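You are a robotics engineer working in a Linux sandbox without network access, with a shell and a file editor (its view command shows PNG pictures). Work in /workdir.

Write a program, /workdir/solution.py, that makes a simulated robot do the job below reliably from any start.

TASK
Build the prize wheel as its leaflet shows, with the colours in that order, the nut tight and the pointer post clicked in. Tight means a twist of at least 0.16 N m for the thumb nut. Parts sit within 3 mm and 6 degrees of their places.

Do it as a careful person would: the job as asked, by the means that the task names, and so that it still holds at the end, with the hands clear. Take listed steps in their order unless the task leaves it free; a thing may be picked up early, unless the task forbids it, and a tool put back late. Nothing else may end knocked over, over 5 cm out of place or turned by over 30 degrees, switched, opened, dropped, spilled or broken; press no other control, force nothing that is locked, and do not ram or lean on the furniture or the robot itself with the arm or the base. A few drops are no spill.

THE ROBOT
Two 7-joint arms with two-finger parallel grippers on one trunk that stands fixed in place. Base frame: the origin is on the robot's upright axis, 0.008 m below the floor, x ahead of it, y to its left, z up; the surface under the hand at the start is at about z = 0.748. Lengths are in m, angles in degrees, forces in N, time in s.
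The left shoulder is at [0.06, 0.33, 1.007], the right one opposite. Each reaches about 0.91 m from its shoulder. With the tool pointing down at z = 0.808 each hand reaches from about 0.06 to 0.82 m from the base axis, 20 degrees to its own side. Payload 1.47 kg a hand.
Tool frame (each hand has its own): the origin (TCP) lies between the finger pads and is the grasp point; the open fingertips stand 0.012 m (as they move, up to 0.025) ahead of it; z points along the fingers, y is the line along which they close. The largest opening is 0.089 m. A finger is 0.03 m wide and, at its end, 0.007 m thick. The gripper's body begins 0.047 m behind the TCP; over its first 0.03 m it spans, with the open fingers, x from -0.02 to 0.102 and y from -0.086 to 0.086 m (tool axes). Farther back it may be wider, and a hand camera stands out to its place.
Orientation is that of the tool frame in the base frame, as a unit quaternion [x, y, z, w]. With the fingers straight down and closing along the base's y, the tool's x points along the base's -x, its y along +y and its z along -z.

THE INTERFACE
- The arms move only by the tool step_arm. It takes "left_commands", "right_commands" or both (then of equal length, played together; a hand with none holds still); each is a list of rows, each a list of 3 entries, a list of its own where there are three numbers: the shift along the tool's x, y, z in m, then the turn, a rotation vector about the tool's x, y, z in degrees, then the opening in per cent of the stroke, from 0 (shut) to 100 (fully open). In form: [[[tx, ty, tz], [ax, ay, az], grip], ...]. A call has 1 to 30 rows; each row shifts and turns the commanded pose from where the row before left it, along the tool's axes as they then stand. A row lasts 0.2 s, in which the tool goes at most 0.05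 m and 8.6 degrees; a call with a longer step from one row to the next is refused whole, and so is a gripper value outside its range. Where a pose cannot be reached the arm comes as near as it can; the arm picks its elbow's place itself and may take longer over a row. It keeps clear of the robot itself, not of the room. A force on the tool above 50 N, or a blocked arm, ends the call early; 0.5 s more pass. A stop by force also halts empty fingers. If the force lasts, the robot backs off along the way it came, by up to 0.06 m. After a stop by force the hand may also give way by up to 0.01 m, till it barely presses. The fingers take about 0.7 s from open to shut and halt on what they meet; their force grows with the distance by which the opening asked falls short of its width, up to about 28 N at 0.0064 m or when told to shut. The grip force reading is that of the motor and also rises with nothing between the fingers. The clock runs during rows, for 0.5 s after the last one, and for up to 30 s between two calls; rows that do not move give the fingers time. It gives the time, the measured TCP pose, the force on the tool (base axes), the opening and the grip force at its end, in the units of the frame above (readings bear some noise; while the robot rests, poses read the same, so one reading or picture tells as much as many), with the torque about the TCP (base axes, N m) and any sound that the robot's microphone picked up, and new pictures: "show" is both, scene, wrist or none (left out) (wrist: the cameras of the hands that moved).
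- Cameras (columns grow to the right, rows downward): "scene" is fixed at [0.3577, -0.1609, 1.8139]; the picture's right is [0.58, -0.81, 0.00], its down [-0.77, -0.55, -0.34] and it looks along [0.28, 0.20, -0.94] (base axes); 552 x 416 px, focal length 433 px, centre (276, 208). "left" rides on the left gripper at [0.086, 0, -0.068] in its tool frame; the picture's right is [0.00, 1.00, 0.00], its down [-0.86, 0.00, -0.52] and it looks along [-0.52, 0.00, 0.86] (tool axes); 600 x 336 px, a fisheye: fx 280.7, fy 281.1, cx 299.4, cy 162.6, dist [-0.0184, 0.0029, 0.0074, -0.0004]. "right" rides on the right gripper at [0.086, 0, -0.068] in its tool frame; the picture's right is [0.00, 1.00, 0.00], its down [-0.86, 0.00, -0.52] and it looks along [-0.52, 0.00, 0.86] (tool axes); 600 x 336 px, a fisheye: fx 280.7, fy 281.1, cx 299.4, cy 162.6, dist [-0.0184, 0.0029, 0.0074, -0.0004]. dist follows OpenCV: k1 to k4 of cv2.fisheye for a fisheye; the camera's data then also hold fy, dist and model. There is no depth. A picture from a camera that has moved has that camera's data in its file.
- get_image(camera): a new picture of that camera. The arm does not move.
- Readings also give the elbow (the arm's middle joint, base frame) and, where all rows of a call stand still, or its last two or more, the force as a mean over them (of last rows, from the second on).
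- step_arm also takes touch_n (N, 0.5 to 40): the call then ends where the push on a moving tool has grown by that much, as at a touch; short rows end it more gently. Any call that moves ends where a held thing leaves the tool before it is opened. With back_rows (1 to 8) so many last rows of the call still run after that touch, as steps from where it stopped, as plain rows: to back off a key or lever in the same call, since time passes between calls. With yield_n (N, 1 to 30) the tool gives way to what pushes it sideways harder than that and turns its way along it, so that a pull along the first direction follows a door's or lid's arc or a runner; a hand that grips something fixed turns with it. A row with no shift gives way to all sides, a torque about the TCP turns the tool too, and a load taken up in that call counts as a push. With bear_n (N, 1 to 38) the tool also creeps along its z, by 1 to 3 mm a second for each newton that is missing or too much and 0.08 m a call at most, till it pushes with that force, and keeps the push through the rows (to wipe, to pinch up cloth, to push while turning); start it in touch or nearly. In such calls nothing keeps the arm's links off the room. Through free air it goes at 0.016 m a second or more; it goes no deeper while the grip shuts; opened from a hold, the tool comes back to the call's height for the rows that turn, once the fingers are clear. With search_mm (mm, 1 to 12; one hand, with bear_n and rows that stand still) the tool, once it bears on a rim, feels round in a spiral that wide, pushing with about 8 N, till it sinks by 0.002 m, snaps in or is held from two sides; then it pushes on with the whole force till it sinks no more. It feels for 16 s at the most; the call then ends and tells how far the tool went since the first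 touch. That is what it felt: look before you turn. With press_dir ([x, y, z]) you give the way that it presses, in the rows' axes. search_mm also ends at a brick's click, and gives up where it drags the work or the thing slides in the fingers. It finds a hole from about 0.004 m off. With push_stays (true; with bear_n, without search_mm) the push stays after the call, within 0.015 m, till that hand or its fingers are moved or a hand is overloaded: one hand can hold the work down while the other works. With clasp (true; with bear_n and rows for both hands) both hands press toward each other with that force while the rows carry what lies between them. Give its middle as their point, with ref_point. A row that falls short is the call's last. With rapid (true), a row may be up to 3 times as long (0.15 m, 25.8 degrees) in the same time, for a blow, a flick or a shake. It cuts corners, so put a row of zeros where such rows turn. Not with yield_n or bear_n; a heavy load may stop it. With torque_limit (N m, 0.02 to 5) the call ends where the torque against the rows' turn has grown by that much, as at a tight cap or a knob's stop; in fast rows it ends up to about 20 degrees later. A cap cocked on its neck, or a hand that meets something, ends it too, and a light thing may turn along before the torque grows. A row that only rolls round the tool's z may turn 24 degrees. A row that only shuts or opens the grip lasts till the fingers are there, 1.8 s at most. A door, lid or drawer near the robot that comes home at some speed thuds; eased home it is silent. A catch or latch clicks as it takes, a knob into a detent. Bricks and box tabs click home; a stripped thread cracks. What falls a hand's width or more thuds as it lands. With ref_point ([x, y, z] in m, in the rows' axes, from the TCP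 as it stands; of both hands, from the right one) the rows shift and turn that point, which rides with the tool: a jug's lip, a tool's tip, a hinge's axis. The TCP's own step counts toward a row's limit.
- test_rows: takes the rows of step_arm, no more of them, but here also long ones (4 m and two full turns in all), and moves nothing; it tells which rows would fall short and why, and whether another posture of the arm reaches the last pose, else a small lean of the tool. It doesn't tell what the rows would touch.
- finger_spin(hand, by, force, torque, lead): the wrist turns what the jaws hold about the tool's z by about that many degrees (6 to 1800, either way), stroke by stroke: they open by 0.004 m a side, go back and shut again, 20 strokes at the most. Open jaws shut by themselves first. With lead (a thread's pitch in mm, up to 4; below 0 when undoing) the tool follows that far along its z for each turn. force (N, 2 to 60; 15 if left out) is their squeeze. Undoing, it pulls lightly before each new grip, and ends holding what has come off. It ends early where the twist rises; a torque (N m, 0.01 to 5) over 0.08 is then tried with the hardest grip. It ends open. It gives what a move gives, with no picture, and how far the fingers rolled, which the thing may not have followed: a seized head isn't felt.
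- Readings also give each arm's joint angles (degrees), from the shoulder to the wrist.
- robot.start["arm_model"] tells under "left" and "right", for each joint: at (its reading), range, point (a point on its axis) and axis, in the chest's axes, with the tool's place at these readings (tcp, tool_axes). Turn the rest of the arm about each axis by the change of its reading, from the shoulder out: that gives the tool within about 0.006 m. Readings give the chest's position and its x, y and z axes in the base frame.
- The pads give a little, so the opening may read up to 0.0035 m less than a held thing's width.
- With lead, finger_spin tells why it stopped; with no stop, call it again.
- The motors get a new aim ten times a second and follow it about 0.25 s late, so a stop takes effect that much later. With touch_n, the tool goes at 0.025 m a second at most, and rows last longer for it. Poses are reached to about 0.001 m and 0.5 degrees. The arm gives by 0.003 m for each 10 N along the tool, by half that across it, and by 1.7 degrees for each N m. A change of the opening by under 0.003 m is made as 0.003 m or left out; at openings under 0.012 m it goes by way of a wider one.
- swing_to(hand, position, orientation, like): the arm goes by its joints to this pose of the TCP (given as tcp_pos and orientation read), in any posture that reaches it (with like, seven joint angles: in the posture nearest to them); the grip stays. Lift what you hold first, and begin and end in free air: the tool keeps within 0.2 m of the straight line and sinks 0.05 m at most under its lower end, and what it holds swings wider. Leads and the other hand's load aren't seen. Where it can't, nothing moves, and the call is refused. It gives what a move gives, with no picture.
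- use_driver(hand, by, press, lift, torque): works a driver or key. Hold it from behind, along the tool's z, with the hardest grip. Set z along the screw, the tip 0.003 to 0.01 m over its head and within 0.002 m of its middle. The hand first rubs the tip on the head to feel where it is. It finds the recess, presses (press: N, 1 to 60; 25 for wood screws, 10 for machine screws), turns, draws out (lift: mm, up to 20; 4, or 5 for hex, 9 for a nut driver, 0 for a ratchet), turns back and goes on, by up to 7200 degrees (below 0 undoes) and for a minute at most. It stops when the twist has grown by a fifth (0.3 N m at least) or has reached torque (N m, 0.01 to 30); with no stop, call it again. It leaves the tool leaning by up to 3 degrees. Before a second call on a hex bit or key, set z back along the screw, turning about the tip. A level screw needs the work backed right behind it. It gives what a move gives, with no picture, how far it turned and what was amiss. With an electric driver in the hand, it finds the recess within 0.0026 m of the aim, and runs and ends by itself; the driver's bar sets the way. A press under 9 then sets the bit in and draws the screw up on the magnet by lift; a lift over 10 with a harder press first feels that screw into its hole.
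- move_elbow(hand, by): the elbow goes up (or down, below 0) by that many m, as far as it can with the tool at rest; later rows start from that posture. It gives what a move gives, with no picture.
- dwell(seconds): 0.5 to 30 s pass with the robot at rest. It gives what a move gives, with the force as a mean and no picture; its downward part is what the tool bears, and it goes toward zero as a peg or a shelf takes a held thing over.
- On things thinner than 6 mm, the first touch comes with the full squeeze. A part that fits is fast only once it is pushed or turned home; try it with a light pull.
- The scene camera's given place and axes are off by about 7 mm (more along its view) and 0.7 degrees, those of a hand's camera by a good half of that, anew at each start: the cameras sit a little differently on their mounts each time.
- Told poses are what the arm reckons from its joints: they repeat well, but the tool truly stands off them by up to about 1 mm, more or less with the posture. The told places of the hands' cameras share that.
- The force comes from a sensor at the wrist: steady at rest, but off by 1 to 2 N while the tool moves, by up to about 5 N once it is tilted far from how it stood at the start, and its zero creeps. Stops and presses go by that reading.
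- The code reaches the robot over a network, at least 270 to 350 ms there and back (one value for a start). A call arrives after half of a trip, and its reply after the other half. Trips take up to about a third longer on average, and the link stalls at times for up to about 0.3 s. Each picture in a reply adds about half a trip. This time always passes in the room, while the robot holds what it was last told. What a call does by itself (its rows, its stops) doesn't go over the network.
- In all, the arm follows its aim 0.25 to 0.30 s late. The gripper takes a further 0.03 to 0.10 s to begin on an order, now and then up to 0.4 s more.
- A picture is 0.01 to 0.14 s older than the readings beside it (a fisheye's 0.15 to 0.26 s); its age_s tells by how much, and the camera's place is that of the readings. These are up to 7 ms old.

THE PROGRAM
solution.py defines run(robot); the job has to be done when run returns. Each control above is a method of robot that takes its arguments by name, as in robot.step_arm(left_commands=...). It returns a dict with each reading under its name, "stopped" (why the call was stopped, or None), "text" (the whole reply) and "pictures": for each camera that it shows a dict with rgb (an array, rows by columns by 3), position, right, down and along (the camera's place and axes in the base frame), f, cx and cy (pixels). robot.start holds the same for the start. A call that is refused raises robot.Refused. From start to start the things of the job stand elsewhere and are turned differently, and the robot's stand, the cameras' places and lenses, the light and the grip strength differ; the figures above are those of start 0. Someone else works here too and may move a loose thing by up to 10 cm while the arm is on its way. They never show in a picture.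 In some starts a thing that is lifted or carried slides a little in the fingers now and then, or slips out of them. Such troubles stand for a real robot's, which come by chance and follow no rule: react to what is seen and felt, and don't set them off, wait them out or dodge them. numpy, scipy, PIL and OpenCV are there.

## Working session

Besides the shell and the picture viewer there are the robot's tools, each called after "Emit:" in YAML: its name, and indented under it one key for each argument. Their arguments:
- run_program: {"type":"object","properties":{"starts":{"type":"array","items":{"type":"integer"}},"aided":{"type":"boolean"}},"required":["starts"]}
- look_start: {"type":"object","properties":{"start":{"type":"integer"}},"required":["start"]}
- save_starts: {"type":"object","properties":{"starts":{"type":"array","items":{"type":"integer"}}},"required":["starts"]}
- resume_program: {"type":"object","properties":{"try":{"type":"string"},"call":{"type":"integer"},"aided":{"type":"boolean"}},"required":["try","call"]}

Start 0 reads:
time_s: 0.0
left_tcp_pos: [0.4199, 0.1946, 1.0557]
left_orientation: [-0.001, 1.0, -0.002, 0.0]
left_ft_force: [-0.1, -0.1, 0.0]
left_wrist_torque: [0.01, -0.01, 0.0]
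left_grip_width: 0.0888
left_grasp_force: 0.0
left_joint angles: [72.1, -26.3, -41.6, 120.4, -17.2, 80.2, -143.3]
left_elbow: [0.0639, 0.4311, 1.2869]
right_tcp_pos: [0.3603, -0.1527, 1.1021]
right_orientation: [0.0, 1.0, 0.0, 0.0]
right_ft_force: [-0.2, 0.0, -0.2]
right_wrist_torque: [0.0, -0.03, 0.0]
right_grip_width: 0.0888
right_grasp_force: 0.0
right_joint angles: [62.4, -27.5, -23.6, 118.3, -10.7, 87.3, -138.3]
right_elbow: [0.0361, -0.4221, 1.289]
chest position: [0.0, -0.0, 1.007]
chest axes: [[1.0, -0.0001, 0.0], [0.0001, 1.0, 0.0], [0.0, 0.0, 1.0]]
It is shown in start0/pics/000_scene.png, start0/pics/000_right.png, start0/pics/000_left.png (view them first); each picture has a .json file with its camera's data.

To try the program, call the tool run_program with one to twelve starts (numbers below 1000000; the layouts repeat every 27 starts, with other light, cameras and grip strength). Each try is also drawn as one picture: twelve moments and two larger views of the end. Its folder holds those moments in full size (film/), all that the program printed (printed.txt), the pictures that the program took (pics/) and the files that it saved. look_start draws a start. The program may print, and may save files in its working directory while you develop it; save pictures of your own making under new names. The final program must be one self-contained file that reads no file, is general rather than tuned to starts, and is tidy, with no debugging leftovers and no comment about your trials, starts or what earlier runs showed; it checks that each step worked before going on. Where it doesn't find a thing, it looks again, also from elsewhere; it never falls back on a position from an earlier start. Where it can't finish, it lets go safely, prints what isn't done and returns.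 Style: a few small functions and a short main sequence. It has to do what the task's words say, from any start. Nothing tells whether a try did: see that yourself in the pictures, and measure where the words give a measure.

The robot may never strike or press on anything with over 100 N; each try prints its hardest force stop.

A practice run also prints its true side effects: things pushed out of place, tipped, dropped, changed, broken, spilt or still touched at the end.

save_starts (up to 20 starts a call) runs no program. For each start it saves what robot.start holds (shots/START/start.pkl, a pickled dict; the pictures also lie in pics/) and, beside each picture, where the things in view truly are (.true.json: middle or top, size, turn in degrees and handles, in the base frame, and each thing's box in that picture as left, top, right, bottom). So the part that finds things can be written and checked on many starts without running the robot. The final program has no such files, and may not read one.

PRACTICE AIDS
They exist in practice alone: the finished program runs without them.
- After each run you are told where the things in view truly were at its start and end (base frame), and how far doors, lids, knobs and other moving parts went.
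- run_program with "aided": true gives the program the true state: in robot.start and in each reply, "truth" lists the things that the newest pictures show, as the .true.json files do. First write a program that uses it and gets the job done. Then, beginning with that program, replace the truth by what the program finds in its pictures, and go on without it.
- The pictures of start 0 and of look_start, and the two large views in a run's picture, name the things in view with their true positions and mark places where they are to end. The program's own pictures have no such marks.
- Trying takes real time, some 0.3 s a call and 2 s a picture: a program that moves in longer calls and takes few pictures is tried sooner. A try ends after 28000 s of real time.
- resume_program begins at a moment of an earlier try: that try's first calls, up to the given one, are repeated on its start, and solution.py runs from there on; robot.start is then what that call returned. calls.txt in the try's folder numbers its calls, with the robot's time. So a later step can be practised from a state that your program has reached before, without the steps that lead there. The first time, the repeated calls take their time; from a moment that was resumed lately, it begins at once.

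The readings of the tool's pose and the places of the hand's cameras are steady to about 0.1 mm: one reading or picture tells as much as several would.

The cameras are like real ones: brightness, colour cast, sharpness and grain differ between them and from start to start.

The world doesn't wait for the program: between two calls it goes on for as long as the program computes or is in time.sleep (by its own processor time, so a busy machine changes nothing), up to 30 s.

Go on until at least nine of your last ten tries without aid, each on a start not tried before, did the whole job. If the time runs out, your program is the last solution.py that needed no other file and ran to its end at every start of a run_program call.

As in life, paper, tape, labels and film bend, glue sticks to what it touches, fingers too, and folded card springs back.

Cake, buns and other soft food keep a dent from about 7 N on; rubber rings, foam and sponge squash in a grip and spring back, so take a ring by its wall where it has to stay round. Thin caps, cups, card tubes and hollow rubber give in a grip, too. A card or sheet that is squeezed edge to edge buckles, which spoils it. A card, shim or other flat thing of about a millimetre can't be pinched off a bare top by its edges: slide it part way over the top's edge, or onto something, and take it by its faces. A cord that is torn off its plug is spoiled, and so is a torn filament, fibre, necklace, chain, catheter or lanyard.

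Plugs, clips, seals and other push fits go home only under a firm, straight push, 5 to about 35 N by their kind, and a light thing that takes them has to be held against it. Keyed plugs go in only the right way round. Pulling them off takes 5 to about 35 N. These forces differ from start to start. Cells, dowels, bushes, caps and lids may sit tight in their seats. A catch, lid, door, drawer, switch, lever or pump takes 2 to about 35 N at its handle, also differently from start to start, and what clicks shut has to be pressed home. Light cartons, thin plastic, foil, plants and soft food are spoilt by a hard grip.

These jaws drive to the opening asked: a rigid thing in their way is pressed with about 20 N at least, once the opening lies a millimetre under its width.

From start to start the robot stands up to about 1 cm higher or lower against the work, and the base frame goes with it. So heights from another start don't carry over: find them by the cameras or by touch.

```bash
cd /workdir && ls -laR . | head -50 && cat start0/pics/*.json; nproc; free -g; python3 -V
```

```text
.:
total 16
drwxr-xr-x  4 agent agent 4096 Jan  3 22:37 .
drwxr-xr-x 22 root  root  4096 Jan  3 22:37 ..
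drwxr-xr-x  2 agent agent 4096 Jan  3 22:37 pics
drwxr-xr-x  3 agent agent 4096 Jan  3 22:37 start0

./pics:
total 8
drwxr-xr-x 2 agent agent 4096 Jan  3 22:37 .
drwxr-xr-x 4 agent agent 4096 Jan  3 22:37 ..

./start0:
total 12
drwxr-xr-x 3 agent agent 4096 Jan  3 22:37 .
drwxr-xr-x 4 agent agent 4096 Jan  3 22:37 ..
drwxr-xr-x 2 agent agent 4096 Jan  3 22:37 pics

./start0/pics:
total 1100
drwxr-xr-x 2 agent agent   4096 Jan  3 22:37 .
drwxr-xr-x 3 agent agent   4096 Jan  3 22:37 ..
-rw-r--r-- 1 agent agent    271 Jan  1  1970 000_left.json
-rw-r--r-- 1 agent agent 340261 Jan  1  1970 000_left.png
-rw-r--r-- 1 agent agent    274 Jan  1  1970 000_right.json
-rw-r--r-- 1 agent agent 321879 Jan  1  1970 000_right.png
-rw-r--r-- 1 agent agent    199 Jan  1  1970 000_scene.json
-rw-r--r-- 1 agent agent 434808 Jan  1  1970 000_scene.png
{"position": [0.3344, 0.1948, 1.123], "right": [-0.004, 1.0, -0.0035], "down": [0.8552, 0.0053, 0.5182], "along": [0.5182, -0.001, -0.8552], "f": 280.7, "cx": 299.4, "cy": 162.6, "fy": 281.1, "dist": [-0.0184, 0.0029, 0.0074, -0.0004], "model": "fisheye", "age_s": 0.194}{"position": [0.2738, -0.1541, 1.1687], "right": [-0.0014, 1.0, -0.0004], "down": [0.8549, 0.0013, 0.5188], "along": [0.5188, 0.0004, -0.8549], "f": 280.7, "cx": 299.4, "cy": 162.6, "fy": 281.1, "dist": [-0.0184, 0.0029, 0.0074, -0.0004], "model": "fisheye", "age_s": 0.253}{"position": [0.3577, -0.1609, 1.8139], "right": [0.5814, -0.8136, 0.0], "down": [-0.7653, -0.5469, -0.3396], "along": [0.2763, 0.1974, -0.9406], "f": 432.9, "cx": 276.0, "cy": 208.0, "age_s": 0.041}2
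               total        used        free      shared  buff/cache   available
Mem:               3           0           3           0           0           3
Swap:              0           0           0
Python 3.13.15
```

View /workdir/start0/pics/000_scene.png

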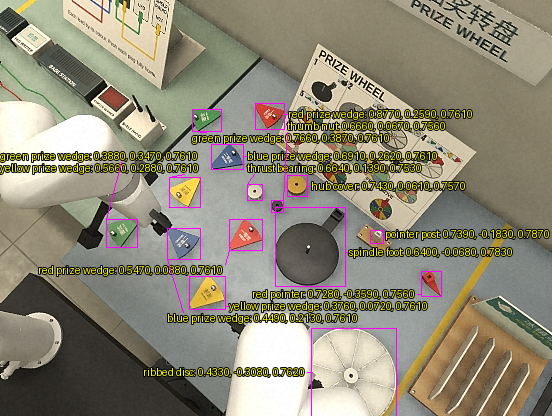

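View /workdir/start0/pics/000_right.png

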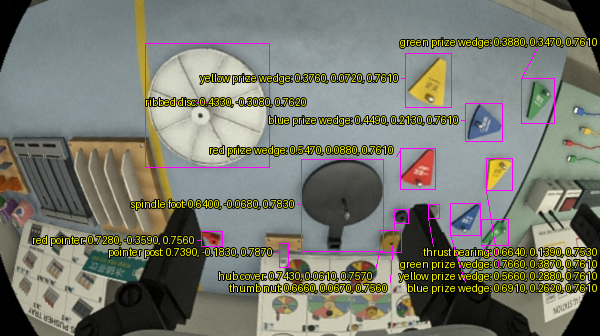

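View /workdir/start0/pics/000_left.png

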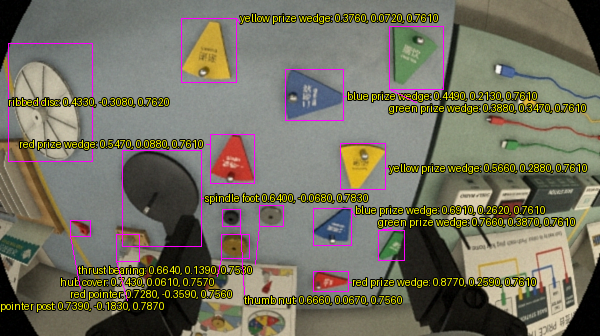

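Emit:
save_starts:
  starts: [0,1,2,3,4,5,6,7,8,9,10,11,12,13,14,15,16,17,18,19]

```text
shots/0: start.pkl, pics/000_scene.true.json, pics/000_right.true.json, pics/000_left.true.json
shots/1: start.pkl, pics/000_scene.true.json, pics/000_right.true.json, pics/000_left.true.json
shots/2: start.pkl, pics/000_scene.true.json, pics/000_right.true.json, pics/000_left.true.json
shots/3: start.pkl, pics/000_scene.true.json, pics/000_right.true.json, pics/000_left.true.json
shots/4: start.pkl, pics/000_scene.true.json, pics/000_right.true.json, pics/000_left.true.json
shots/5: start.pkl, pics/000_scene.true.json, pics/000_right.true.json, pics/000_left.true.json
shots/6: start.pkl, pics/000_scene.true.json, pics/000_right.true.json, pics/000_left.true.json
shots/7: start.pkl, pics/000_scene.true.json, pics/000_right.true.json, pics/000_left.true.json
shots/8: start.pkl, pics/000_scene.true.json, pics/000_right.true.json, pics/000_left.true.json
shots/9: start.pkl, pics/000_scene.true.json, pics/000_right.true.json, pics/000_left.true.json
shots/10: start.pkl, pics/000_scene.true.json, pics/000_right.true.json, pics/000_left.true.json
shots/11: start.pkl, pics/000_scene.true.json, pics/000_right.true.json, pics/000_left.true.json
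shots/12: start.pkl, pics/000_scene.true.json, pics/000_right.true.json, pics/000_left.true.json
shots/13: start.pkl, pics/000_scene.true.json, pics/000_right.true.json, pics/000_left.true.json
shots/14: start.pkl, pics/000_scene.true.json, pics/000_right.true.json, pics/000_left.true.json
shots/15: start.pkl, pics/000_scene.true.json, pics/000_right.true.json, pics/000_left.true.json
shots/16: start.pkl, pics/000_scene.true.json, pics/000_right.true.json, pics/000_left.true.json
shots/17: start.pkl, pics/000_scene.true.json, pics/000_right.true.json, pics/000_left.true.json
shots/18: start.pkl, pics/000_scene.true.json, pics/000_right.true.json, pics/000_left.true.json
shots/19: start.pkl, pics/000_scene.true.json, pics/000_right.true.json, pics/000_left.true.json
```

```bash
cd /workdir && ls -la shots/0 shots/0/pics && cat shots/0/pics/000_scene.true.json && python3 -c "
import pickle
d=pickle.load(open('shots/0/start.pkl','rb'))
for k,v in d.items():
    if k=='pictures':
        for c,p in v.items(): print(c,{a:(b.shape if a=='rgb' else b) for a,b in p.items()})
    else: print(k,repr(v))
"; pip list 2>/dev/null
```

```text
shots/0:
total 1872
drwxr-xr-x  3 agent agent    4096 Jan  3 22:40 .
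drwxr-xr-x 22 agent agent    4096 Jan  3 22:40 ..
drwxr-xr-x  2 agent agent    4096 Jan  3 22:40 pics
-rw-r--r--  1 agent agent 1903406 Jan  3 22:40 start.pkl

shots/0/pics:
total 1072
drwxr-xr-x 2 agent agent   4096 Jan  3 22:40 .
drwxr-xr-x 3 agent agent   4096 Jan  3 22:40 ..
-rw-r--r-- 1 agent agent    271 Jan  1  1970 000_left.json
-rw-r--r-- 1 agent agent 328451 Jan  1  1970 000_left.png
-rw-r--r-- 1 agent agent   2643 Jan  1  1970 000_left.true.json
-rw-r--r-- 1 agent agent    274 Jan  1  1970 000_right.json
-rw-r--r-- 1 agent agent 306235 Jan  1  1970 000_right.png
-rw-r--r-- 1 agent agent   2622 Jan  1  1970 000_right.true.json
-rw-r--r-- 1 agent agent    199 Jan  1  1970 000_scene.json
-rw-r--r-- 1 agent agent 422865 Jan  1  1970 000_scene.png
-rw-r--r-- 1 agent agent   2654 Jan  1  1970 000_scene.true.json
{"time_s": 0.0, "things": [{"name": "spindle foot", "centre": [0.64, -0.068, 0.783], "size": [0.16, 0.221, 0.07], "yaw": -93.0, "tilt": 0, "foot_top_z": [0.748, 0.818], "box": [275, 207, 345, 286]}, {"name": "thrust bearing", "centre": [0.664, 0.139, 0.753], "size": [0.04, 0.04, 0.01], "yaw": -163.0, "tilt": 0, "foot_top_z": [0.748, 0.758], "box": [247, 184, 262, 200]}, {"name": "ribbed disc", "centre": [0.433, -0.308, 0.762], "size": [0.21, 0.21, 0.027], "yaw": -92.0, "tilt": 0, "foot_top_z": [0.748, 0.775], "box": [311, 328, 396, 416]}, {"name": "red prize wedge", "centre": [0.547, 0.088, 0.761], "size": [0.074, 0.08, 0.025], "yaw": -103.0, "tilt": 0, "foot_top_z": [0.748, 0.773], "box": [229, 219, 262, 250]}, {"name": "yellow prize wedge", "centre": [0.376, 0.072, 0.761], "size": [0.074, 0.08, 0.025], "yaw": -106.0, "tilt": 0, "foot_top_z": [0.748, 0.773], "box": [189, 276, 225, 309]}, {"name": "blue prize wedge", "centre": [0.449, 0.213, 0.761], "size":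 [0.074, 0.08, 0.025], "yaw": 175.0, "tilt": 0, "foot_top_z": [0.748, 0.773], "box": [167, 228, 200, 259]}, {"name": "green prize wedge", "centre": [0.766, 0.387, 0.761], "size": [0.074, 0.08, 0.025], "yaw": 53.0, "tilt": 0, "foot_top_z": [0.748, 0.773], "box": [192, 109, 221, 131]}, {"name": "red prize wedge", "centre": [0.877, 0.259, 0.761], "size": [0.074, 0.08, 0.025], "yaw": 175.0, "tilt": 0, "foot_top_z": [0.748, 0.773], "box": [255, 103, 284, 129]}, {"name": "yellow prize wedge", "centre": [0.566, 0.288, 0.761], "size": [0.074, 0.08, 0.025], "yaw": 85.0, "tilt": 0, "foot_top_z": [0.748, 0.773], "box": [169, 177, 200, 207]}, {"name": "blue prize wedge", "centre": [0.691, 0.262, 0.761], "size": [0.074, 0.08, 0.025], "yaw": -111.0, "tilt": 0, "foot_top_z": [0.748, 0.773], "box": [211, 144, 243, 169]}, {"name": "green prize wedge", "centre": [0.388, 0.347, 0.761], "size": [0.074, 0.08, 0.025], "yaw": 73.0, "tilt": 0, "foot_top_z": [0.748, 0.773], "box": [106, 219, 137, 247]}, {"name": "hub cover", "centre": [0.743, 0.061, 0.757], "size": [0.052, 0.052, 0.018], "yaw": -18.0, "tilt": 0, "foot_top_z": [0.748, 0.766], "box": [287, 175, 307, 196]}, {"name": "red pointer", "centre": [0.728, -0.359, 0.756], "size": [0.024, 0.063, 0.016], "yaw": -22.0, "tilt": 0, "foot_top_z": [0.748, 0.764], "box": [421, 271, 441, 296]}, {"name": "thumb nut", "centre": [0.666, 0.067, 0.756], "size": [0.03, 0.03, 0.016], "yaw": 179.0, "tilt": 0, "foot_top_z": [0.748, 0.764], "box": [271, 200, 283, 212]}, {"name": "pointer post", "centre": [0.739, -0.183, 0.787], "size": [0.018, 0.013, 0.069], "yaw": -93.0, "tilt": 0, "foot_top_z": [0.752, 0.821], "box": [370, 230, 383, 243]}]}stopped None
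text 'time_s: 0.0\nleft_tcp_pos: [0.4199, 0.1946, 1.0557]\nleft_orientation: [-0.001, 1.0, -0.002, 0.0]\nleft_ft_force: [-0.1, -0.1, 0.0]\nleft_wrist_torque: [0.01, -0.01, 0.0]\nleft_grip_width: 0.0888\nleft_grasp_force: 0.0\nleft_joint angles: [72.1, -26.3, -41.6, 120.4, -17.2, 80.2, -143.3]\nleft_elbow: [0.0639, 0.4311, 1.2869]\nright_tcp_pos: [0.3603, -0.1527, 1.1021]\nright_orientation: [0.0, 1.0, 0.0, 0.0]\nright_ft_force: [-0.2, 0.0, -0.2]\nright_wrist_torque: [0.0, -0.03, 0.0]\nright_grip_width: 0.0888\nright_grasp_force: 0.0\nright_joint angles: [62.4, -27.5, -23.6, 118.3, -10.7, 87.3, -138.3]\nright_elbow: [0.0361, -0.4221, 1.289]\nchest position: [0.0, -0.0, 1.007]\nchest axes: [[1.0, -0.0001, 0.0], [0.0001, 1.0, 0.0], [0.0, 0.0, 1.0]]'
time_s 0.0
left_tcp_pos [0.4199, 0.1946, 1.0557]
left_orientation [-0.001, 1.0, -0.002, 0.0]
left_ft_force [-0.1, -0.1, 0.0]
left_wrist_torque [0.01, -0.01, 0.0]
left_grip_width 0.0888
left_grasp_force 0.0
left_joint angles [72.1, -26.3, -41.6, 120.4, -17.2, 80.2, -143.3]
left_elbow [0.0639, 0.4311, 1.2869]
right_tcp_pos [0.3603, -0.1527, 1.1021]
right_orientation [0.0, 1.0, 0.0, 0.0]
right_ft_force [-0.2, 0.0, -0.2]
right_wrist_torque [0.0, -0.03, 0.0]
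right_grip_width 0.0888
right_grasp_force 0.0
right_joint angles [62.4, -27.5, -23.6, 118.3, -10.7, 87.3, -138.3]
right_elbow [0.0361, -0.4221, 1.289]
chest position [0.0, -0.0, 1.007]
chest axes [[1.0, -0.0001, 0.0], [0.0001, 1.0, 0.0], [0.0, 0.0, 1.0]]
scene {'position': array([ 0.3577, -0.1609,  1.8139]), 'right': array([ 0.5814, -0.8136,  0.    ]), 'down': array([-0.7653, -0.5469, -0.3396]), 'along': array([ 0.2763,  0.1974, -0.9406]), 'f': 432.9, 'cx': 276.0, 'cy': 208.0, 'age_s': 0.041, 'rgb': (416, 552, 3)}
right {'position': array([ 0.2738, -0.1541,  1.1687]), 'right': array([-1.4e-03,  1.0e+00, -4.0e-04]), 'down': array([0.8549, 0.0013, 0.5188]), 'along': array([ 5.188e-01,  4.000e-04, -8.549e-01]), 'f': 280.7, 'cx': 299.4, 'cy': 162.6, 'fy': 281.1, 'dist': array([-0.0184,  0.0029,  0.0074, -0.0004]), 'model': 'fisheye', 'age_s': 0.253, 'rgb': (336, 600, 3)}
left {'position': array([0.3344, 0.1948, 1.123 ]), 'right': array([-0.004 ,  1.    , -0.0035]), 'down': array([0.8552, 0.0053, 0.5182]), 'along': array([ 0.5182, -0.001 , -0.8552]), 'f': 280.7, 'cx': 299.4, 'cy': 162.6, 'fy': 281.1, 'dist': array([-0.0184,  0.0029,  0.0074, -0.0004]), 'model': 'fisheye', 'age_s': 0.194, 'rgb': (336, 600, 3)}
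arm_model {'left': {'at': [72.05, -26.29, -41.6, 120.43, -17.17, 80.2, -143.34], 'range': [[-175.0, 175.0], [-116.0, 118.0], [-175.0, 175.0], [-3.0, 181.0], [-175.0, 175.0], [-95.0, 178.0], [-175.0, 175.0]], 'point': [[0.06, 0.33, 0.0], [0.06, 0.33, 0.0], [0.02, 0.4535, 0.2627], [0.064, 0.4307, 0.2801], [0.359, 0.2408, 0.2953], [0.359, 0.2408, 0.2953], [0.42, 0.1953, 0.1984]], 'axis': [[0.0, 0.0, -1.0], [0.9513, 0.3082, 0.0], [0.1365, -0.4214, -0.8965], [0.528, 0.7967, -0.2941], [-0.7919, 0.587, 0.1686], [0.595, 0.8037, -0.0033], [0.0006, 0.0037, 1.0]], 'slides': [False, False, False, False, False, False, False], 'tcp': [0.42, 0.1947, 0.0486], 'tool_axes': [[-1.0, -0.0025, 0.0006], [-0.0025, 1.0, -0.0037], [-0.0006, -0.0037, -1.0]]}, 'right': {'at': [62.37, -27.54, -23.65, 118.27, -10.73, 87.34, -138.33], 'range': [[-175.0, 175.0], [-116.0, 118.0], [-175.0, 175.0], [-3.0, 181.0], [-175.0, 175.0], [-95.0, 178.0], [-175.0, 175.0]], 'point': [[0.06, -0.33, 0.0], [0.06, -0.33, 0.0], [-0.0028, -0.45, 0.2598], [0.0356, -0.422, 0.282], [0.3035, -0.203, 0.342], [0.3035, -0.203, 0.342], [0.3602, -0.1526, 0.245]], 'axis': [[0.0, 0.0, 1.0], [-0.8859, 0.4638, 0.0], [-0.2145, -0.4097, 0.8867], [-0.6466, 0.74, 0.1855], [0.7464, 0.6639, -0.0469], [-0.6646, 0.7472, -0.0005], [0.0, -0.0007, -1.0]], 'slides': [False, False, False, False, False, False, False], 'tcp': [0.3602, -0.1527, 0.0952], 'tool_axes': [[-1.0, 0.0002, 0.0], [0.0002, 1.0, -0.0007], [0.0, -0.0007, -1.0]]}}
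```

```bash
cd /workdir && mkdir -p v && python3 -c "
import cv2, numpy as np, scipy
print(cv2.__version__, np.__version__, scipy.__version__)
im=cv2.imread('shots/0/pics/000_scene.png')
cv2.imwrite('v/a.png',cv2.resize(im,None,fx=2.5,fy=2.5,interpolation=cv2.INTER_CUBIC))
ims=[cv2.imread(f'shots/{i}/pics/000_scene.png') for i in range(1,10)]
cv2.imwrite('v/b.png',np.vstack([np.hstack(ims[i:i+3]) for i in (0,3,6)]))
"; python3 -c "import numba" ; python3 -c "import matplotlib"; python3 -c "import torch"; which gcc
```

```text
4.12.0 2.3.5 1.16.1Traceback (most recent call last):
  File "<string>", line 1, in <module>
    import numba
ModuleNotFoundError: No module named 'numba'
Traceback (most recent call last):
  File "<string>", line 1, in <module>
    import matplotlib
ModuleNotFoundError: No module named 'matplotlib'
Traceback (most recent call last):
  File "<string>", line 1, in <module>
    import torch
ModuleNotFoundError: No module named 'torch'
which: no gcc in (/usr/local/sbin:/usr/local/bin:/usr/sbin:/usr/bin:/sbin:/bin)
```

View /workdir/v/a.png

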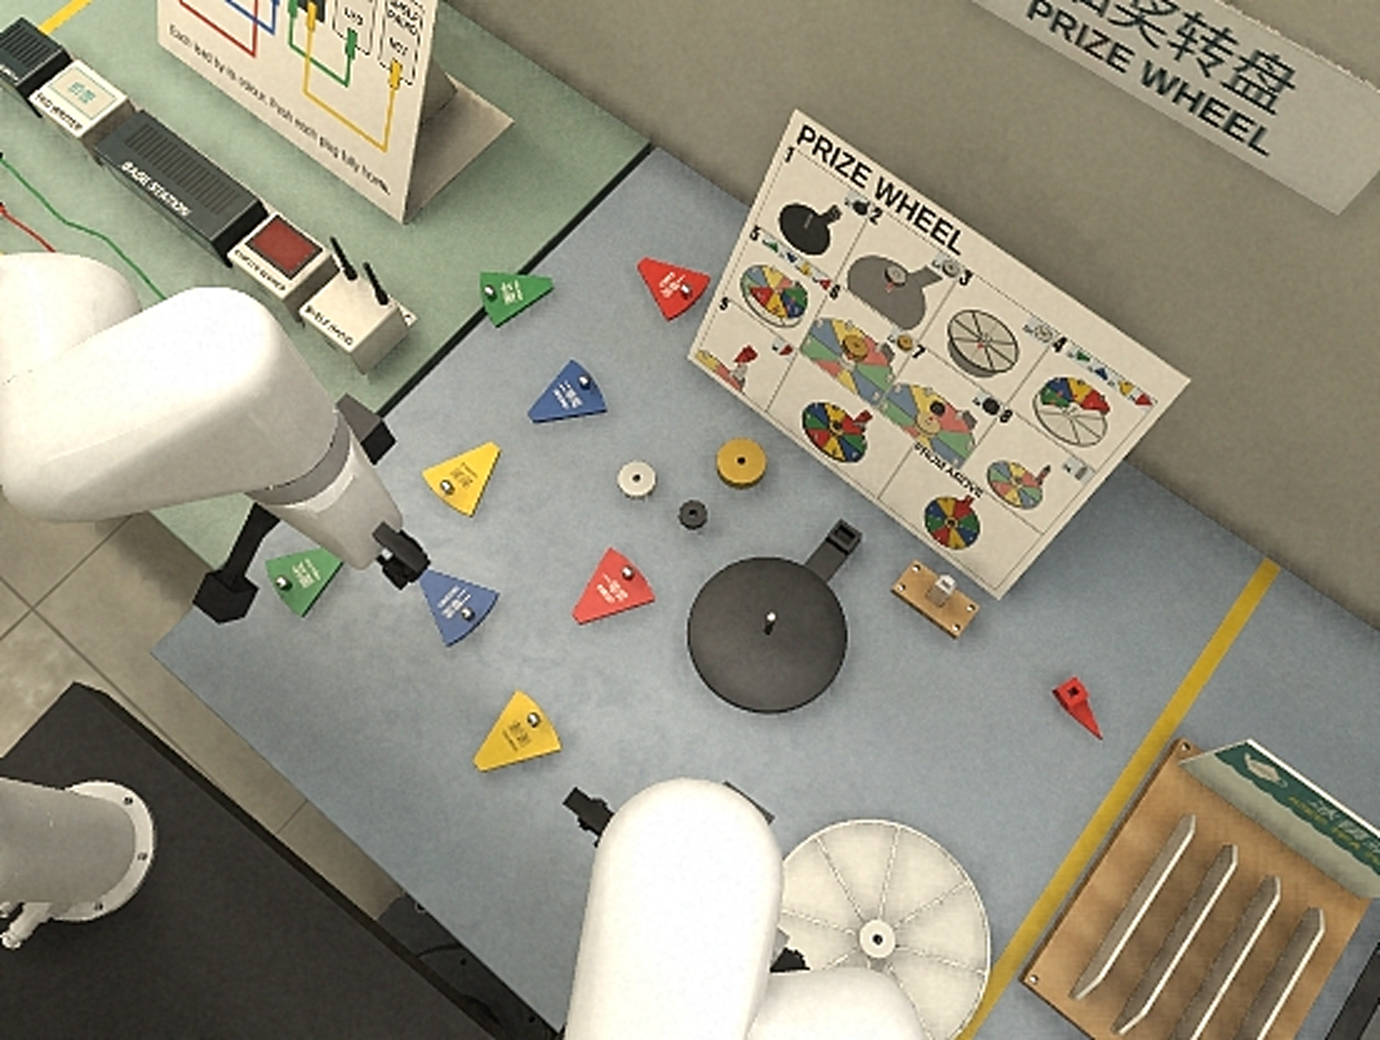

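View /workdir/v/b.png

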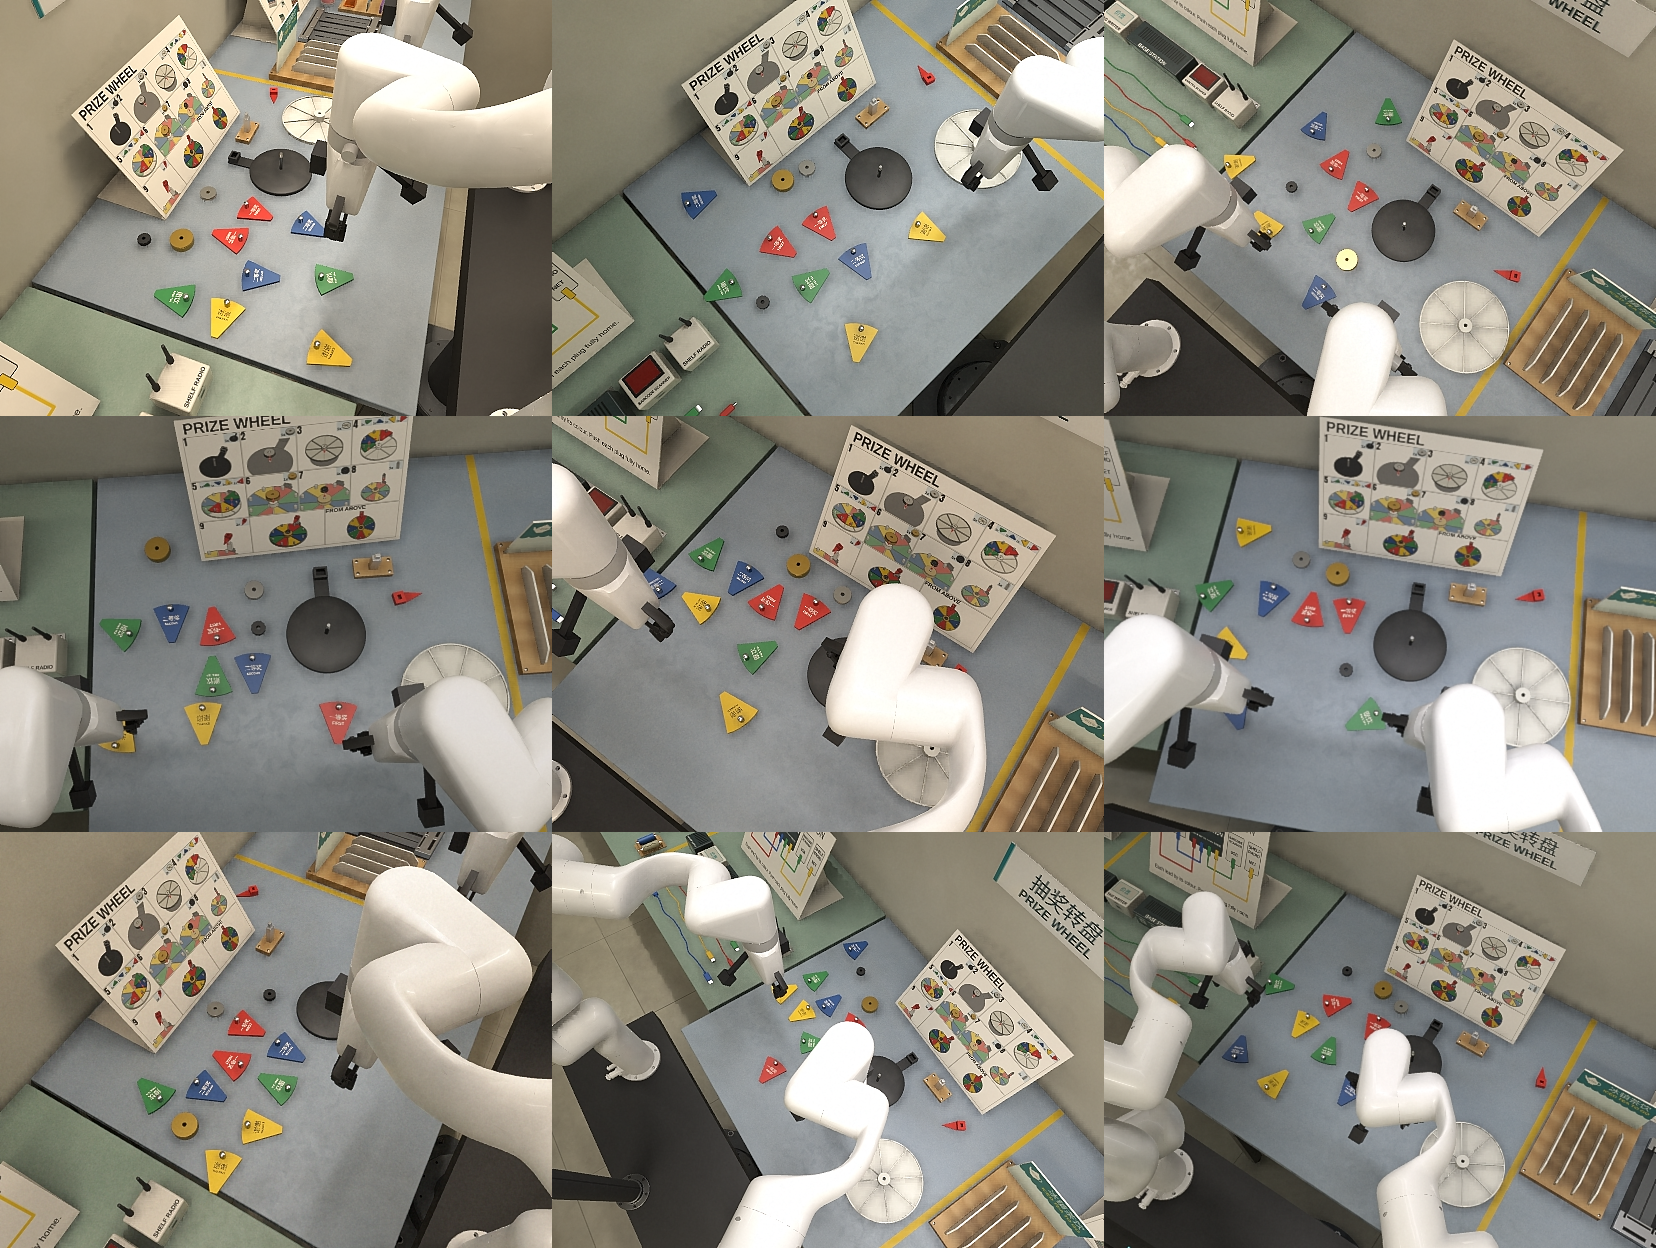

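Emit:
save_starts:
  starts: [20,21,22,23,24,25,26]

```text
shots/20: start.pkl, pics/000_scene.true.json, pics/000_right.true.json, pics/000_left.true.json
shots/21: start.pkl, pics/000_scene.true.json, pics/000_right.true.json, pics/000_left.true.json
shots/22: start.pkl, pics/000_scene.true.json, pics/000_right.true.json, pics/000_left.true.json
shots/23: start.pkl, pics/000_scene.true.json, pics/000_right.true.json, pics/000_left.true.json
shots/24: start.pkl, pics/000_scene.true.json, pics/000_right.true.json, pics/000_left.true.json
shots/25: start.pkl, pics/000_scene.true.json, pics/000_right.true.json, pics/000_left.true.json
shots/26: start.pkl, pics/000_scene.true.json, pics/000_right.true.json, pics/000_left.true.json
```

```bash
cd /workdir && cat > stats.py <<'E'
import json,pickle,numpy as np,collections
A=collections.defaultdict(list)
for s in range(27):
    d=pickle.load(open(f'shots/{s}/start.pkl','rb'))
    th={}
    for c in ('scene','left','right'):
        for t in json.load(open(f'shots/{s}/pics/000_{c}.true.json'))['things']:
            th[(t['name'],tuple(t['centre']))]=t
    for t in th.values(): A[t['name']].append(t['centre']+[t['yaw']]+t['size']+t['foot_top_z'])
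    g=lambda n:[(t['centre'],t['yaw']) for t in th.values() if t['name']==n]
    print(s,len(th),g('spindle foot'),g('ribbed disc'),g('pointer post'),g('red pointer'),d['left_tcp_pos'],d['right_tcp_pos'],d['pictures']['scene']['position'],d['pictures']['scene']['f'],d['pictures']['left']['f'])
np.set_printoptions(suppress=True,precision=3)
for k,v in A.items():
    v=np.array(v);print(k,len(v));print(' ',v.min(0));print(' ',v.max(0))
E
python3 stats.py
```

```text
0 15 [([0.64, -0.068, 0.783], -93.0)] [([0.433, -0.308, 0.762], -92.0)] [([0.739, -0.183, 0.787], -93.0)] [([0.728, -0.359, 0.756], -22.0)] [0.4199, 0.1946, 1.0557] [0.3603, -0.1527, 1.1021] [ 0.3577 -0.1609  1.8139] 432.9 280.7
1 16 [([0.665, -0.13, 0.775], -90.0)] [([0.601, -0.361, 0.753], -84.0)] [([0.771, -0.239, 0.778], -90.0)] [([0.758, -0.417, 0.748], -160.0)] [0.4358, 0.1559, 1.0077] [0.4127, -0.2094, 1.0522] [0.3962 0.594  1.5503] 429.3 280.7
2 16 [([0.662, -0.101, 0.782], -92.0)] [([0.515, -0.326, 0.761], 104.0)] [([0.762, -0.215, 0.786], -92.0)] [([0.748, -0.393, 0.755], 74.0)] [0.3421, 0.6154, 1.0811] [0.4393, -0.1465, 1.0463] [0.3427 0.3328 1.9331] 536.8 280.7
3 15 [([0.67, 0.035, 0.77], -91.0)] [([0.54, -0.216, 0.749], -169.0)] [([0.773, -0.076, 0.774], -91.0)] [([0.703, -0.228, 0.743], -159.0)] [0.3996, 0.2333, 1.0473] [0.3854, -0.0678, 1.0702] [ 0.3961 -0.0823  1.8098] 440.4 280.7
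4 16 [([0.674, -0.187, 0.772], -95.0)] [([0.482, -0.409, 0.75], -96.0)] [([0.769, -0.306, 0.775], -95.0)] [([0.697, -0.366, 0.745], 5.0)] [0.4897, 0.1987, 0.9964] [0.4071, -0.2205, 1.0392] [ 0.379  -0.0541  1.7925] 543.4 280.7
5 16 [([0.615, -0.015, 0.776], -90.0)] [([0.553, -0.233, 0.754], -2.0)] [([0.72, -0.125, 0.779], -90.0)] [([0.718, -0.221, 0.749], -7.0)] [0.4014, 0.23, 1.0952] [0.5137, -0.0963, 1.0351] [ 0.3182 -0.1568  1.7601] 512.7 280.7
6 15 [([0.672, -0.053, 0.766], -84.0)] [([0.594, -0.31, 0.744], 164.0)] [([0.786, -0.152, 0.769], -84.0)] [([0.818, -0.287, 0.739], -157.0)] [0.4223, 0.1897, 1.0651] [0.4451, -0.1265, 1.0212] [ 0.3731 -0.0383  1.7916] 499.9 280.7
7 15 [([0.506, -0.007, 0.769], 93.0)] [([0.478, -0.268, 0.747], 26.0)] [([0.768, -0.103, 0.772], -86.0)] [([0.92, -0.217, 0.742], 140.0)] [0.3868, 0.2542, 1.0718] [0.3747, -0.1147, 1.069] [0.3092 0.575  1.6197] 463.0 280.7
8 16 [([0.634, -0.121, 0.779], -91.0)] [([0.455, -0.344, 0.757], 82.0)] [([0.737, -0.233, 0.782], -91.0)] [([0.703, -0.341, 0.752], -127.0)] [0.4609, 0.17, 1.0518] [0.4344, -0.1606, 1.0632] [ 0.294  -0.3144  1.8351] 393.7 280.7
9 16 [([0.659, -0.02, 0.772], -91.0)] [([0.461, -0.261, 0.751], 141.0)] [([0.762, -0.131, 0.776], -91.0)] [([0.777, -0.329, 0.745], 108.0)] [0.4427, 0.3341, 1.0598] [0.3826, -0.0832, 1.0564] [ 0.0452 -0.2663  2.1275] 571.5 280.7Traceback (most recent call last):
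  File "/workdir/stats.py", line 9, in <module>
    for t in th.values(): A[t['name']].append(t['centre']+[t['yaw']]+t['size']+t['foot_top_z'])
                                                           ~^^^^^^^
KeyError: 'yaw'
```

```bash
cd /workdir && cat > stats.py <<'E'
import json,pickle,numpy as np,collections
A=collections.defaultdict(list)
for s in range(27):
    d=pickle.load(open(f'shots/{s}/start.pkl','rb'))
    th={}
    for c in ('scene','left','right'):
        for t in json.load(open(f'shots/{s}/pics/000_{c}.true.json'))['things']:
            th[(t['name'],tuple(t.get('centre',t.get('top',[]))))]=t
    for t in th.values():
        if 'yaw' not in t: print('   ',t);continue
        A[t['name']].append(t['centre']+[t['yaw']]+t['size']+t['foot_top_z'])
    g=lambda n:[(t['centre'],t['yaw']) for t in th.values() if t['name']==n]
    print(s,len(th),g('spindle foot'),g('ribbed disc'),g('pointer post'),g('red pointer'),d['left_tcp_pos'],d['right_tcp_pos'])
np.set_printoptions(suppress=True,precision=3,linewidth=200)
for k,v in A.items():
    v=np.array(v);print(k,len(v));print(' ',v.min(0));print(' ',v.max(0))
E
python3 stats.py; python3 -c "
import cv2, numpy as np
ims=[cv2.imread(f'shots/{i}/pics/000_scene.png') for i in range(10,27)]
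ims.append(ims[-1])
cv2.imwrite('v/b.png',np.vstack([np.hstack(ims[i:i+3]) for i in (0,3,6)]))
cv2.imwrite('v/c.png',np.vstack([np.hstack(ims[i:i+3]) for i in (9,12,15)]))
"
```

```text
0 15 [([0.64, -0.068, 0.783], -93.0)] [([0.433, -0.308, 0.762], -92.0)] [([0.739, -0.183, 0.787], -93.0)] [([0.728, -0.359, 0.756], -22.0)] [0.4199, 0.1946, 1.0557] [0.3603, -0.1527, 1.1021]
1 16 [([0.665, -0.13, 0.775], -90.0)] [([0.601, -0.361, 0.753], -84.0)] [([0.771, -0.239, 0.778], -90.0)] [([0.758, -0.417, 0.748], -160.0)] [0.4358, 0.1559, 1.0077] [0.4127, -0.2094, 1.0522]
2 16 [([0.662, -0.101, 0.782], -92.0)] [([0.515, -0.326, 0.761], 104.0)] [([0.762, -0.215, 0.786], -92.0)] [([0.748, -0.393, 0.755], 74.0)] [0.3421, 0.6154, 1.0811] [0.4393, -0.1465, 1.0463]
3 15 [([0.67, 0.035, 0.77], -91.0)] [([0.54, -0.216, 0.749], -169.0)] [([0.773, -0.076, 0.774], -91.0)] [([0.703, -0.228, 0.743], -159.0)] [0.3996, 0.2333, 1.0473] [0.3854, -0.0678, 1.0702]
4 16 [([0.674, -0.187, 0.772], -95.0)] [([0.482, -0.409, 0.75], -96.0)] [([0.769, -0.306, 0.775], -95.0)] [([0.697, -0.366, 0.745], 5.0)] [0.4897, 0.1987, 0.9964] [0.4071, -0.2205, 1.0392]
5 16 [([0.615, -0.015, 0.776], -90.0)] [([0.553, -0.233, 0.754], -2.0)] [([0.72, -0.125, 0.779], -90.0)] [([0.718, -0.221, 0.749], -7.0)] [0.4014, 0.23, 1.0952] [0.5137, -0.0963, 1.0351]
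6 15 [([0.672, -0.053, 0.766], -84.0)] [([0.594, -0.31, 0.744], 164.0)] [([0.786, -0.152, 0.769], -84.0)] [([0.818, -0.287, 0.739], -157.0)] [0.4223, 0.1897, 1.0651] [0.4451, -0.1265, 1.0212]
7 15 [([0.506, -0.007, 0.769], 93.0)] [([0.478, -0.268, 0.747], 26.0)] [([0.768, -0.103, 0.772], -86.0)] [([0.92, -0.217, 0.742], 140.0)] [0.3868, 0.2542, 1.0718] [0.3747, -0.1147, 1.069]
8 16 [([0.634, -0.121, 0.779], -91.0)] [([0.455, -0.344, 0.757], 82.0)] [([0.737, -0.233, 0.782], -91.0)] [([0.703, -0.341, 0.752], -127.0)] [0.4609, 0.17, 1.0518] [0.4344, -0.1606, 1.0632]
9 16 [([0.659, -0.02, 0.772], -91.0)] [([0.461, -0.261, 0.751], 141.0)] [([0.762, -0.131, 0.776], -91.0)] [([0.777, -0.329, 0.745], 108.0)] [0.4427, 0.3341, 1.0598] [0.3826, -0.0832, 1.0564]
    {'name': 'blue lead', 'centre': [0.428, 0.729, 0.753], 'corners': [[0.443, 0.918, 0.755], [0.414, 0.539, 0.755], [0.414, 0.539, 0.755], [0.443, 0.918, 0.755]], 'top_z': 0.756}
10 16 [([0.649, -0.09, 0.784], -94.0)] [([0.548, -0.329, 0.763], -91.0)] [([0.745, -0.208, 0.788], -94.0)] [([0.743, -0.325, 0.757], 14.0)] [0.441, 0.6777, 1.0118] [0.5781, -0.2741, 1.008]
11 16 [([0.679, -0.039, 0.772], -93.0)] [([0.521, -0.261, 0.75], -98.0)] [([0.776, -0.155, 0.775], -93.0)] [([0.748, -0.34, 0.745], -24.0)] [0.3313, 0.6251, 1.0918] [0.4294, -0.1718, 1.0048]
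12 16 [([0.649, 0.085, 0.775], -87.0)] [([0.518, -0.143, 0.754], 13.0)] [([0.759, -0.02, 0.779], -87.0)] [([0.88, -0.207, 0.748], -13.0)] [0.5083, 0.4077, 1.0566] [0.4628, -0.0071, 1.034]
13 16 [([0.666, -0.015, 0.776], -94.0)] [([0.567, -0.243, 0.754], -95.0)] [([0.763, -0.132, 0.779], -94.0)] [([0.783, -0.302, 0.749], 158.0)] [0.4283, 0.2447, 0.9991] [0.4332, -0.1635, 1.0282]
14 15 [([0.676, -0.152, 0.77], -96.0)] [([0.562, -0.378, 0.749], -125.0)] [([0.767, -0.273, 0.774], -96.0)] [([0.757, -0.418, 0.743], -19.0)] [0.365, 0.1429, 1.0888] [0.4065, -0.2209, 1.0313]
15 16 [([0.615, -0.085, 0.765], -91.0)] [([0.522, -0.313, 0.744], 105.0)] [([0.718, -0.196, 0.769], -91.0)] [([0.706, -0.342, 0.738], 167.0)] [0.4125, 0.2088, 1.0669] [0.4282, -0.1756, 1.0438]
16 16 [([0.682, 0.06, 0.774], -88.0)] [([0.545, -0.173, 0.753], 170.0)] [([0.791, -0.046, 0.778], -88.0)] [([0.884, -0.193, 0.747], -158.0)] [0.4448, 0.3832, 1.0629] [0.5162, -0.0303, 1.0161]
17 16 [([0.63, -0.076, 0.768], -91.0)] [([0.519, -0.304, 0.746], -175.0)] [([0.732, -0.188, 0.771], -91.0)] [([0.698, -0.302, 0.741], 25.0)] [0.4727, 0.249, 0.9919] [0.4435, -0.1339, 1.0016]
18 16 [([0.671, -0.016, 0.777], -84.0)] [([0.601, -0.261, 0.756], 75.0)] [([0.787, -0.113, 0.781], -84.0)] [([0.873, -0.321, 0.75], -19.0)] [0.4643, 0.2636, 1.0087] [0.4523, -0.0947, 0.9953]
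19 16 [([0.65, -0.128, 0.768], -90.0)] [([0.477, -0.36, 0.746], -74.0)] [([0.755, -0.238, 0.771], -90.0)] [([0.74, -0.396, 0.741], 19.0)] [0.4319, 0.1662, 1.0278] [0.5272, -0.2385, 0.9869]
20 15 [([0.622, 0.056, 0.768], -88.0)] [([0.538, -0.198, 0.746], -16.0)] [([0.73, -0.051, 0.771], -88.0)] [([0.81, -0.297, 0.741], 12.0)] [0.4286, 0.2571, 1.0441] [0.3806, -0.0919, 1.0592]
21 16 [([0.705, -0.079, 0.782], -94.0)] [([0.516, -0.311, 0.761], -33.0)] [([0.802, -0.196, 0.786], -94.0)] [([0.765, -0.352, 0.755], -36.0)] [0.4072, 0.22, 1.0628] [0.4213, -0.1925, 1.0481]
22 16 [([0.681, -0.033, 0.772], -84.0)] [([0.548, -0.276, 0.751], 98.0)] [([0.796, -0.132, 0.776], -84.0)] [([0.923, -0.344, 0.745], 175.0)] [0.387, 0.252, 1.0745] [0.4451, -0.1258, 1.0196]
23 16 [([0.537, -0.043, 0.765], -91.0)] [([0.531, -0.294, 0.744], 5.0)] [([0.748, -0.171, 0.769], -91.0)] [([0.72, -0.368, 0.738], -86.0)] [0.4026, 0.228, 1.0648] [0.4456, -0.1224, 0.9814]
24 16 [([0.644, -0.112, 0.785], -93.0)] [([0.592, -0.327, 0.763], -100.0)] [([0.743, -0.228, 0.788], -93.0)] [([0.895, -0.359, 0.758], -5.0)] [0.4205, 0.1931, 1.0271] [0.4163, -0.2022, 1.0779]
25 16 [([0.63, -0.162, 0.776], -91.0)] [([0.488, -0.377, 0.754], -12.0)] [([0.732, -0.274, 0.779], -91.0)] [([0.651, -0.356, 0.749], 13.0)] [0.427, 0.1789, 1.019] [0.4119, -0.2123, 1.0709]
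26 16 [([0.636, -0.053, 0.778], -87.0)] [([0.564, -0.281, 0.757], 79.0)] [([0.746, -0.157, 0.782], -87.0)] [([0.782, -0.352, 0.751], -148.0)] [0.4703, 0.233, 1.0013] [0.424, -0.1846, 1.0528]
spindle foot 27
  [  0.506  -0.187   0.765 -96.      0.16    0.221   0.07    0.73    0.8  ]
  [ 0.705  0.085  0.785 93.     0.16   0.221  0.07   0.75   0.819]
thrust bearing 27
  [   0.414   -0.159    0.735 -169.       0.04     0.04     0.01     0.73     0.74 ]
  [  0.821   0.282   0.755 124.      0.04    0.04    0.01    0.75    0.76 ]
ribbed disc 27
  [   0.433   -0.409    0.744 -175.       0.21     0.21     0.027    0.73     0.757]
  [  0.601  -0.143   0.763 170.      0.21    0.21    0.027   0.75    0.777]
red prize wedge 54
  [   0.309   -0.177    0.743 -171.       0.074    0.08     0.025    0.73     0.755]
  [  0.877   0.368   0.762 178.      0.074   0.08    0.025   0.75    0.775]
yellow prize wedge 54
  [   0.325   -0.083    0.743 -178.       0.074    0.08     0.025    0.73     0.755]
  [  0.825   0.487   0.762 177.      0.074   0.08    0.025   0.75    0.775]
blue prize wedge 54
  [   0.34    -0.156    0.743 -170.       0.074    0.08     0.025    0.73     0.755]
  [  0.891   0.458   0.762 176.      0.074   0.08    0.025   0.75    0.775]
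green prize wedge 54
  [   0.378   -0.062    0.743 -159.       0.074    0.08     0.025    0.73     0.755]
  [  0.882   0.504   0.762 179.      0.074   0.08    0.025   0.75    0.775]
hub cover 27
  [   0.361    0.004    0.739 -174.       0.052    0.052    0.018    0.73     0.748]
  [  0.905   0.406   0.759 178.      0.052   0.052   0.018   0.75    0.768]
red pointer 27
  [   0.651   -0.418    0.738 -160.       0.024    0.063    0.016    0.73     0.746]
  [  0.923  -0.193   0.758 175.      0.024   0.063   0.016   0.75    0.766]
thumb nut 27
  [   0.406   -0.052    0.738 -118.       0.03     0.03     0.016    0.73     0.746]
  [  0.869   0.37    0.758 179.      0.03    0.03    0.016   0.75    0.766]
pointer post 27
  [  0.718  -0.306   0.769 -96.      0.018   0.013   0.069   0.734   0.803]
  [  0.802  -0.02    0.788 -84.      0.018   0.013   0.069   0.754   0.823]
blue plug 6
  [   0.342    0.455    0.743 -180.       0.018    0.012    0.051    0.737    0.749]
  [  0.463   0.635   0.756 177.      0.018   0.012   0.051   0.75    0.762]
yellow plug 1
  [  0.453   0.564   0.754 178.      0.016   0.014   0.055   0.747   0.761]
  [  0.453   0.564   0.754 178.      0.016   0.014   0.055   0.747   0.761]
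red plug 9
  [   0.412    0.418    0.737 -177.       0.013    0.013    0.052    0.73     0.743]
  [  0.53    0.666   0.75  179.      0.013   0.013   0.052   0.744   0.757]
prize wheel leaflet 1
  [  0.87    0.005   0.873 -90.      0.42    0.193   0.265   0.741   1.006]
  [  0.87    0.005   0.873 -90.      0.42    0.193   0.265   0.741   1.006]
lane divider 3
  [  0.611  -0.539   0.762 -94.      0.004   0.2     0.056   0.734   0.79 ]
  [  0.625  -0.423   0.773 -90.      0.004   0.2     0.056   0.745   0.801]
```

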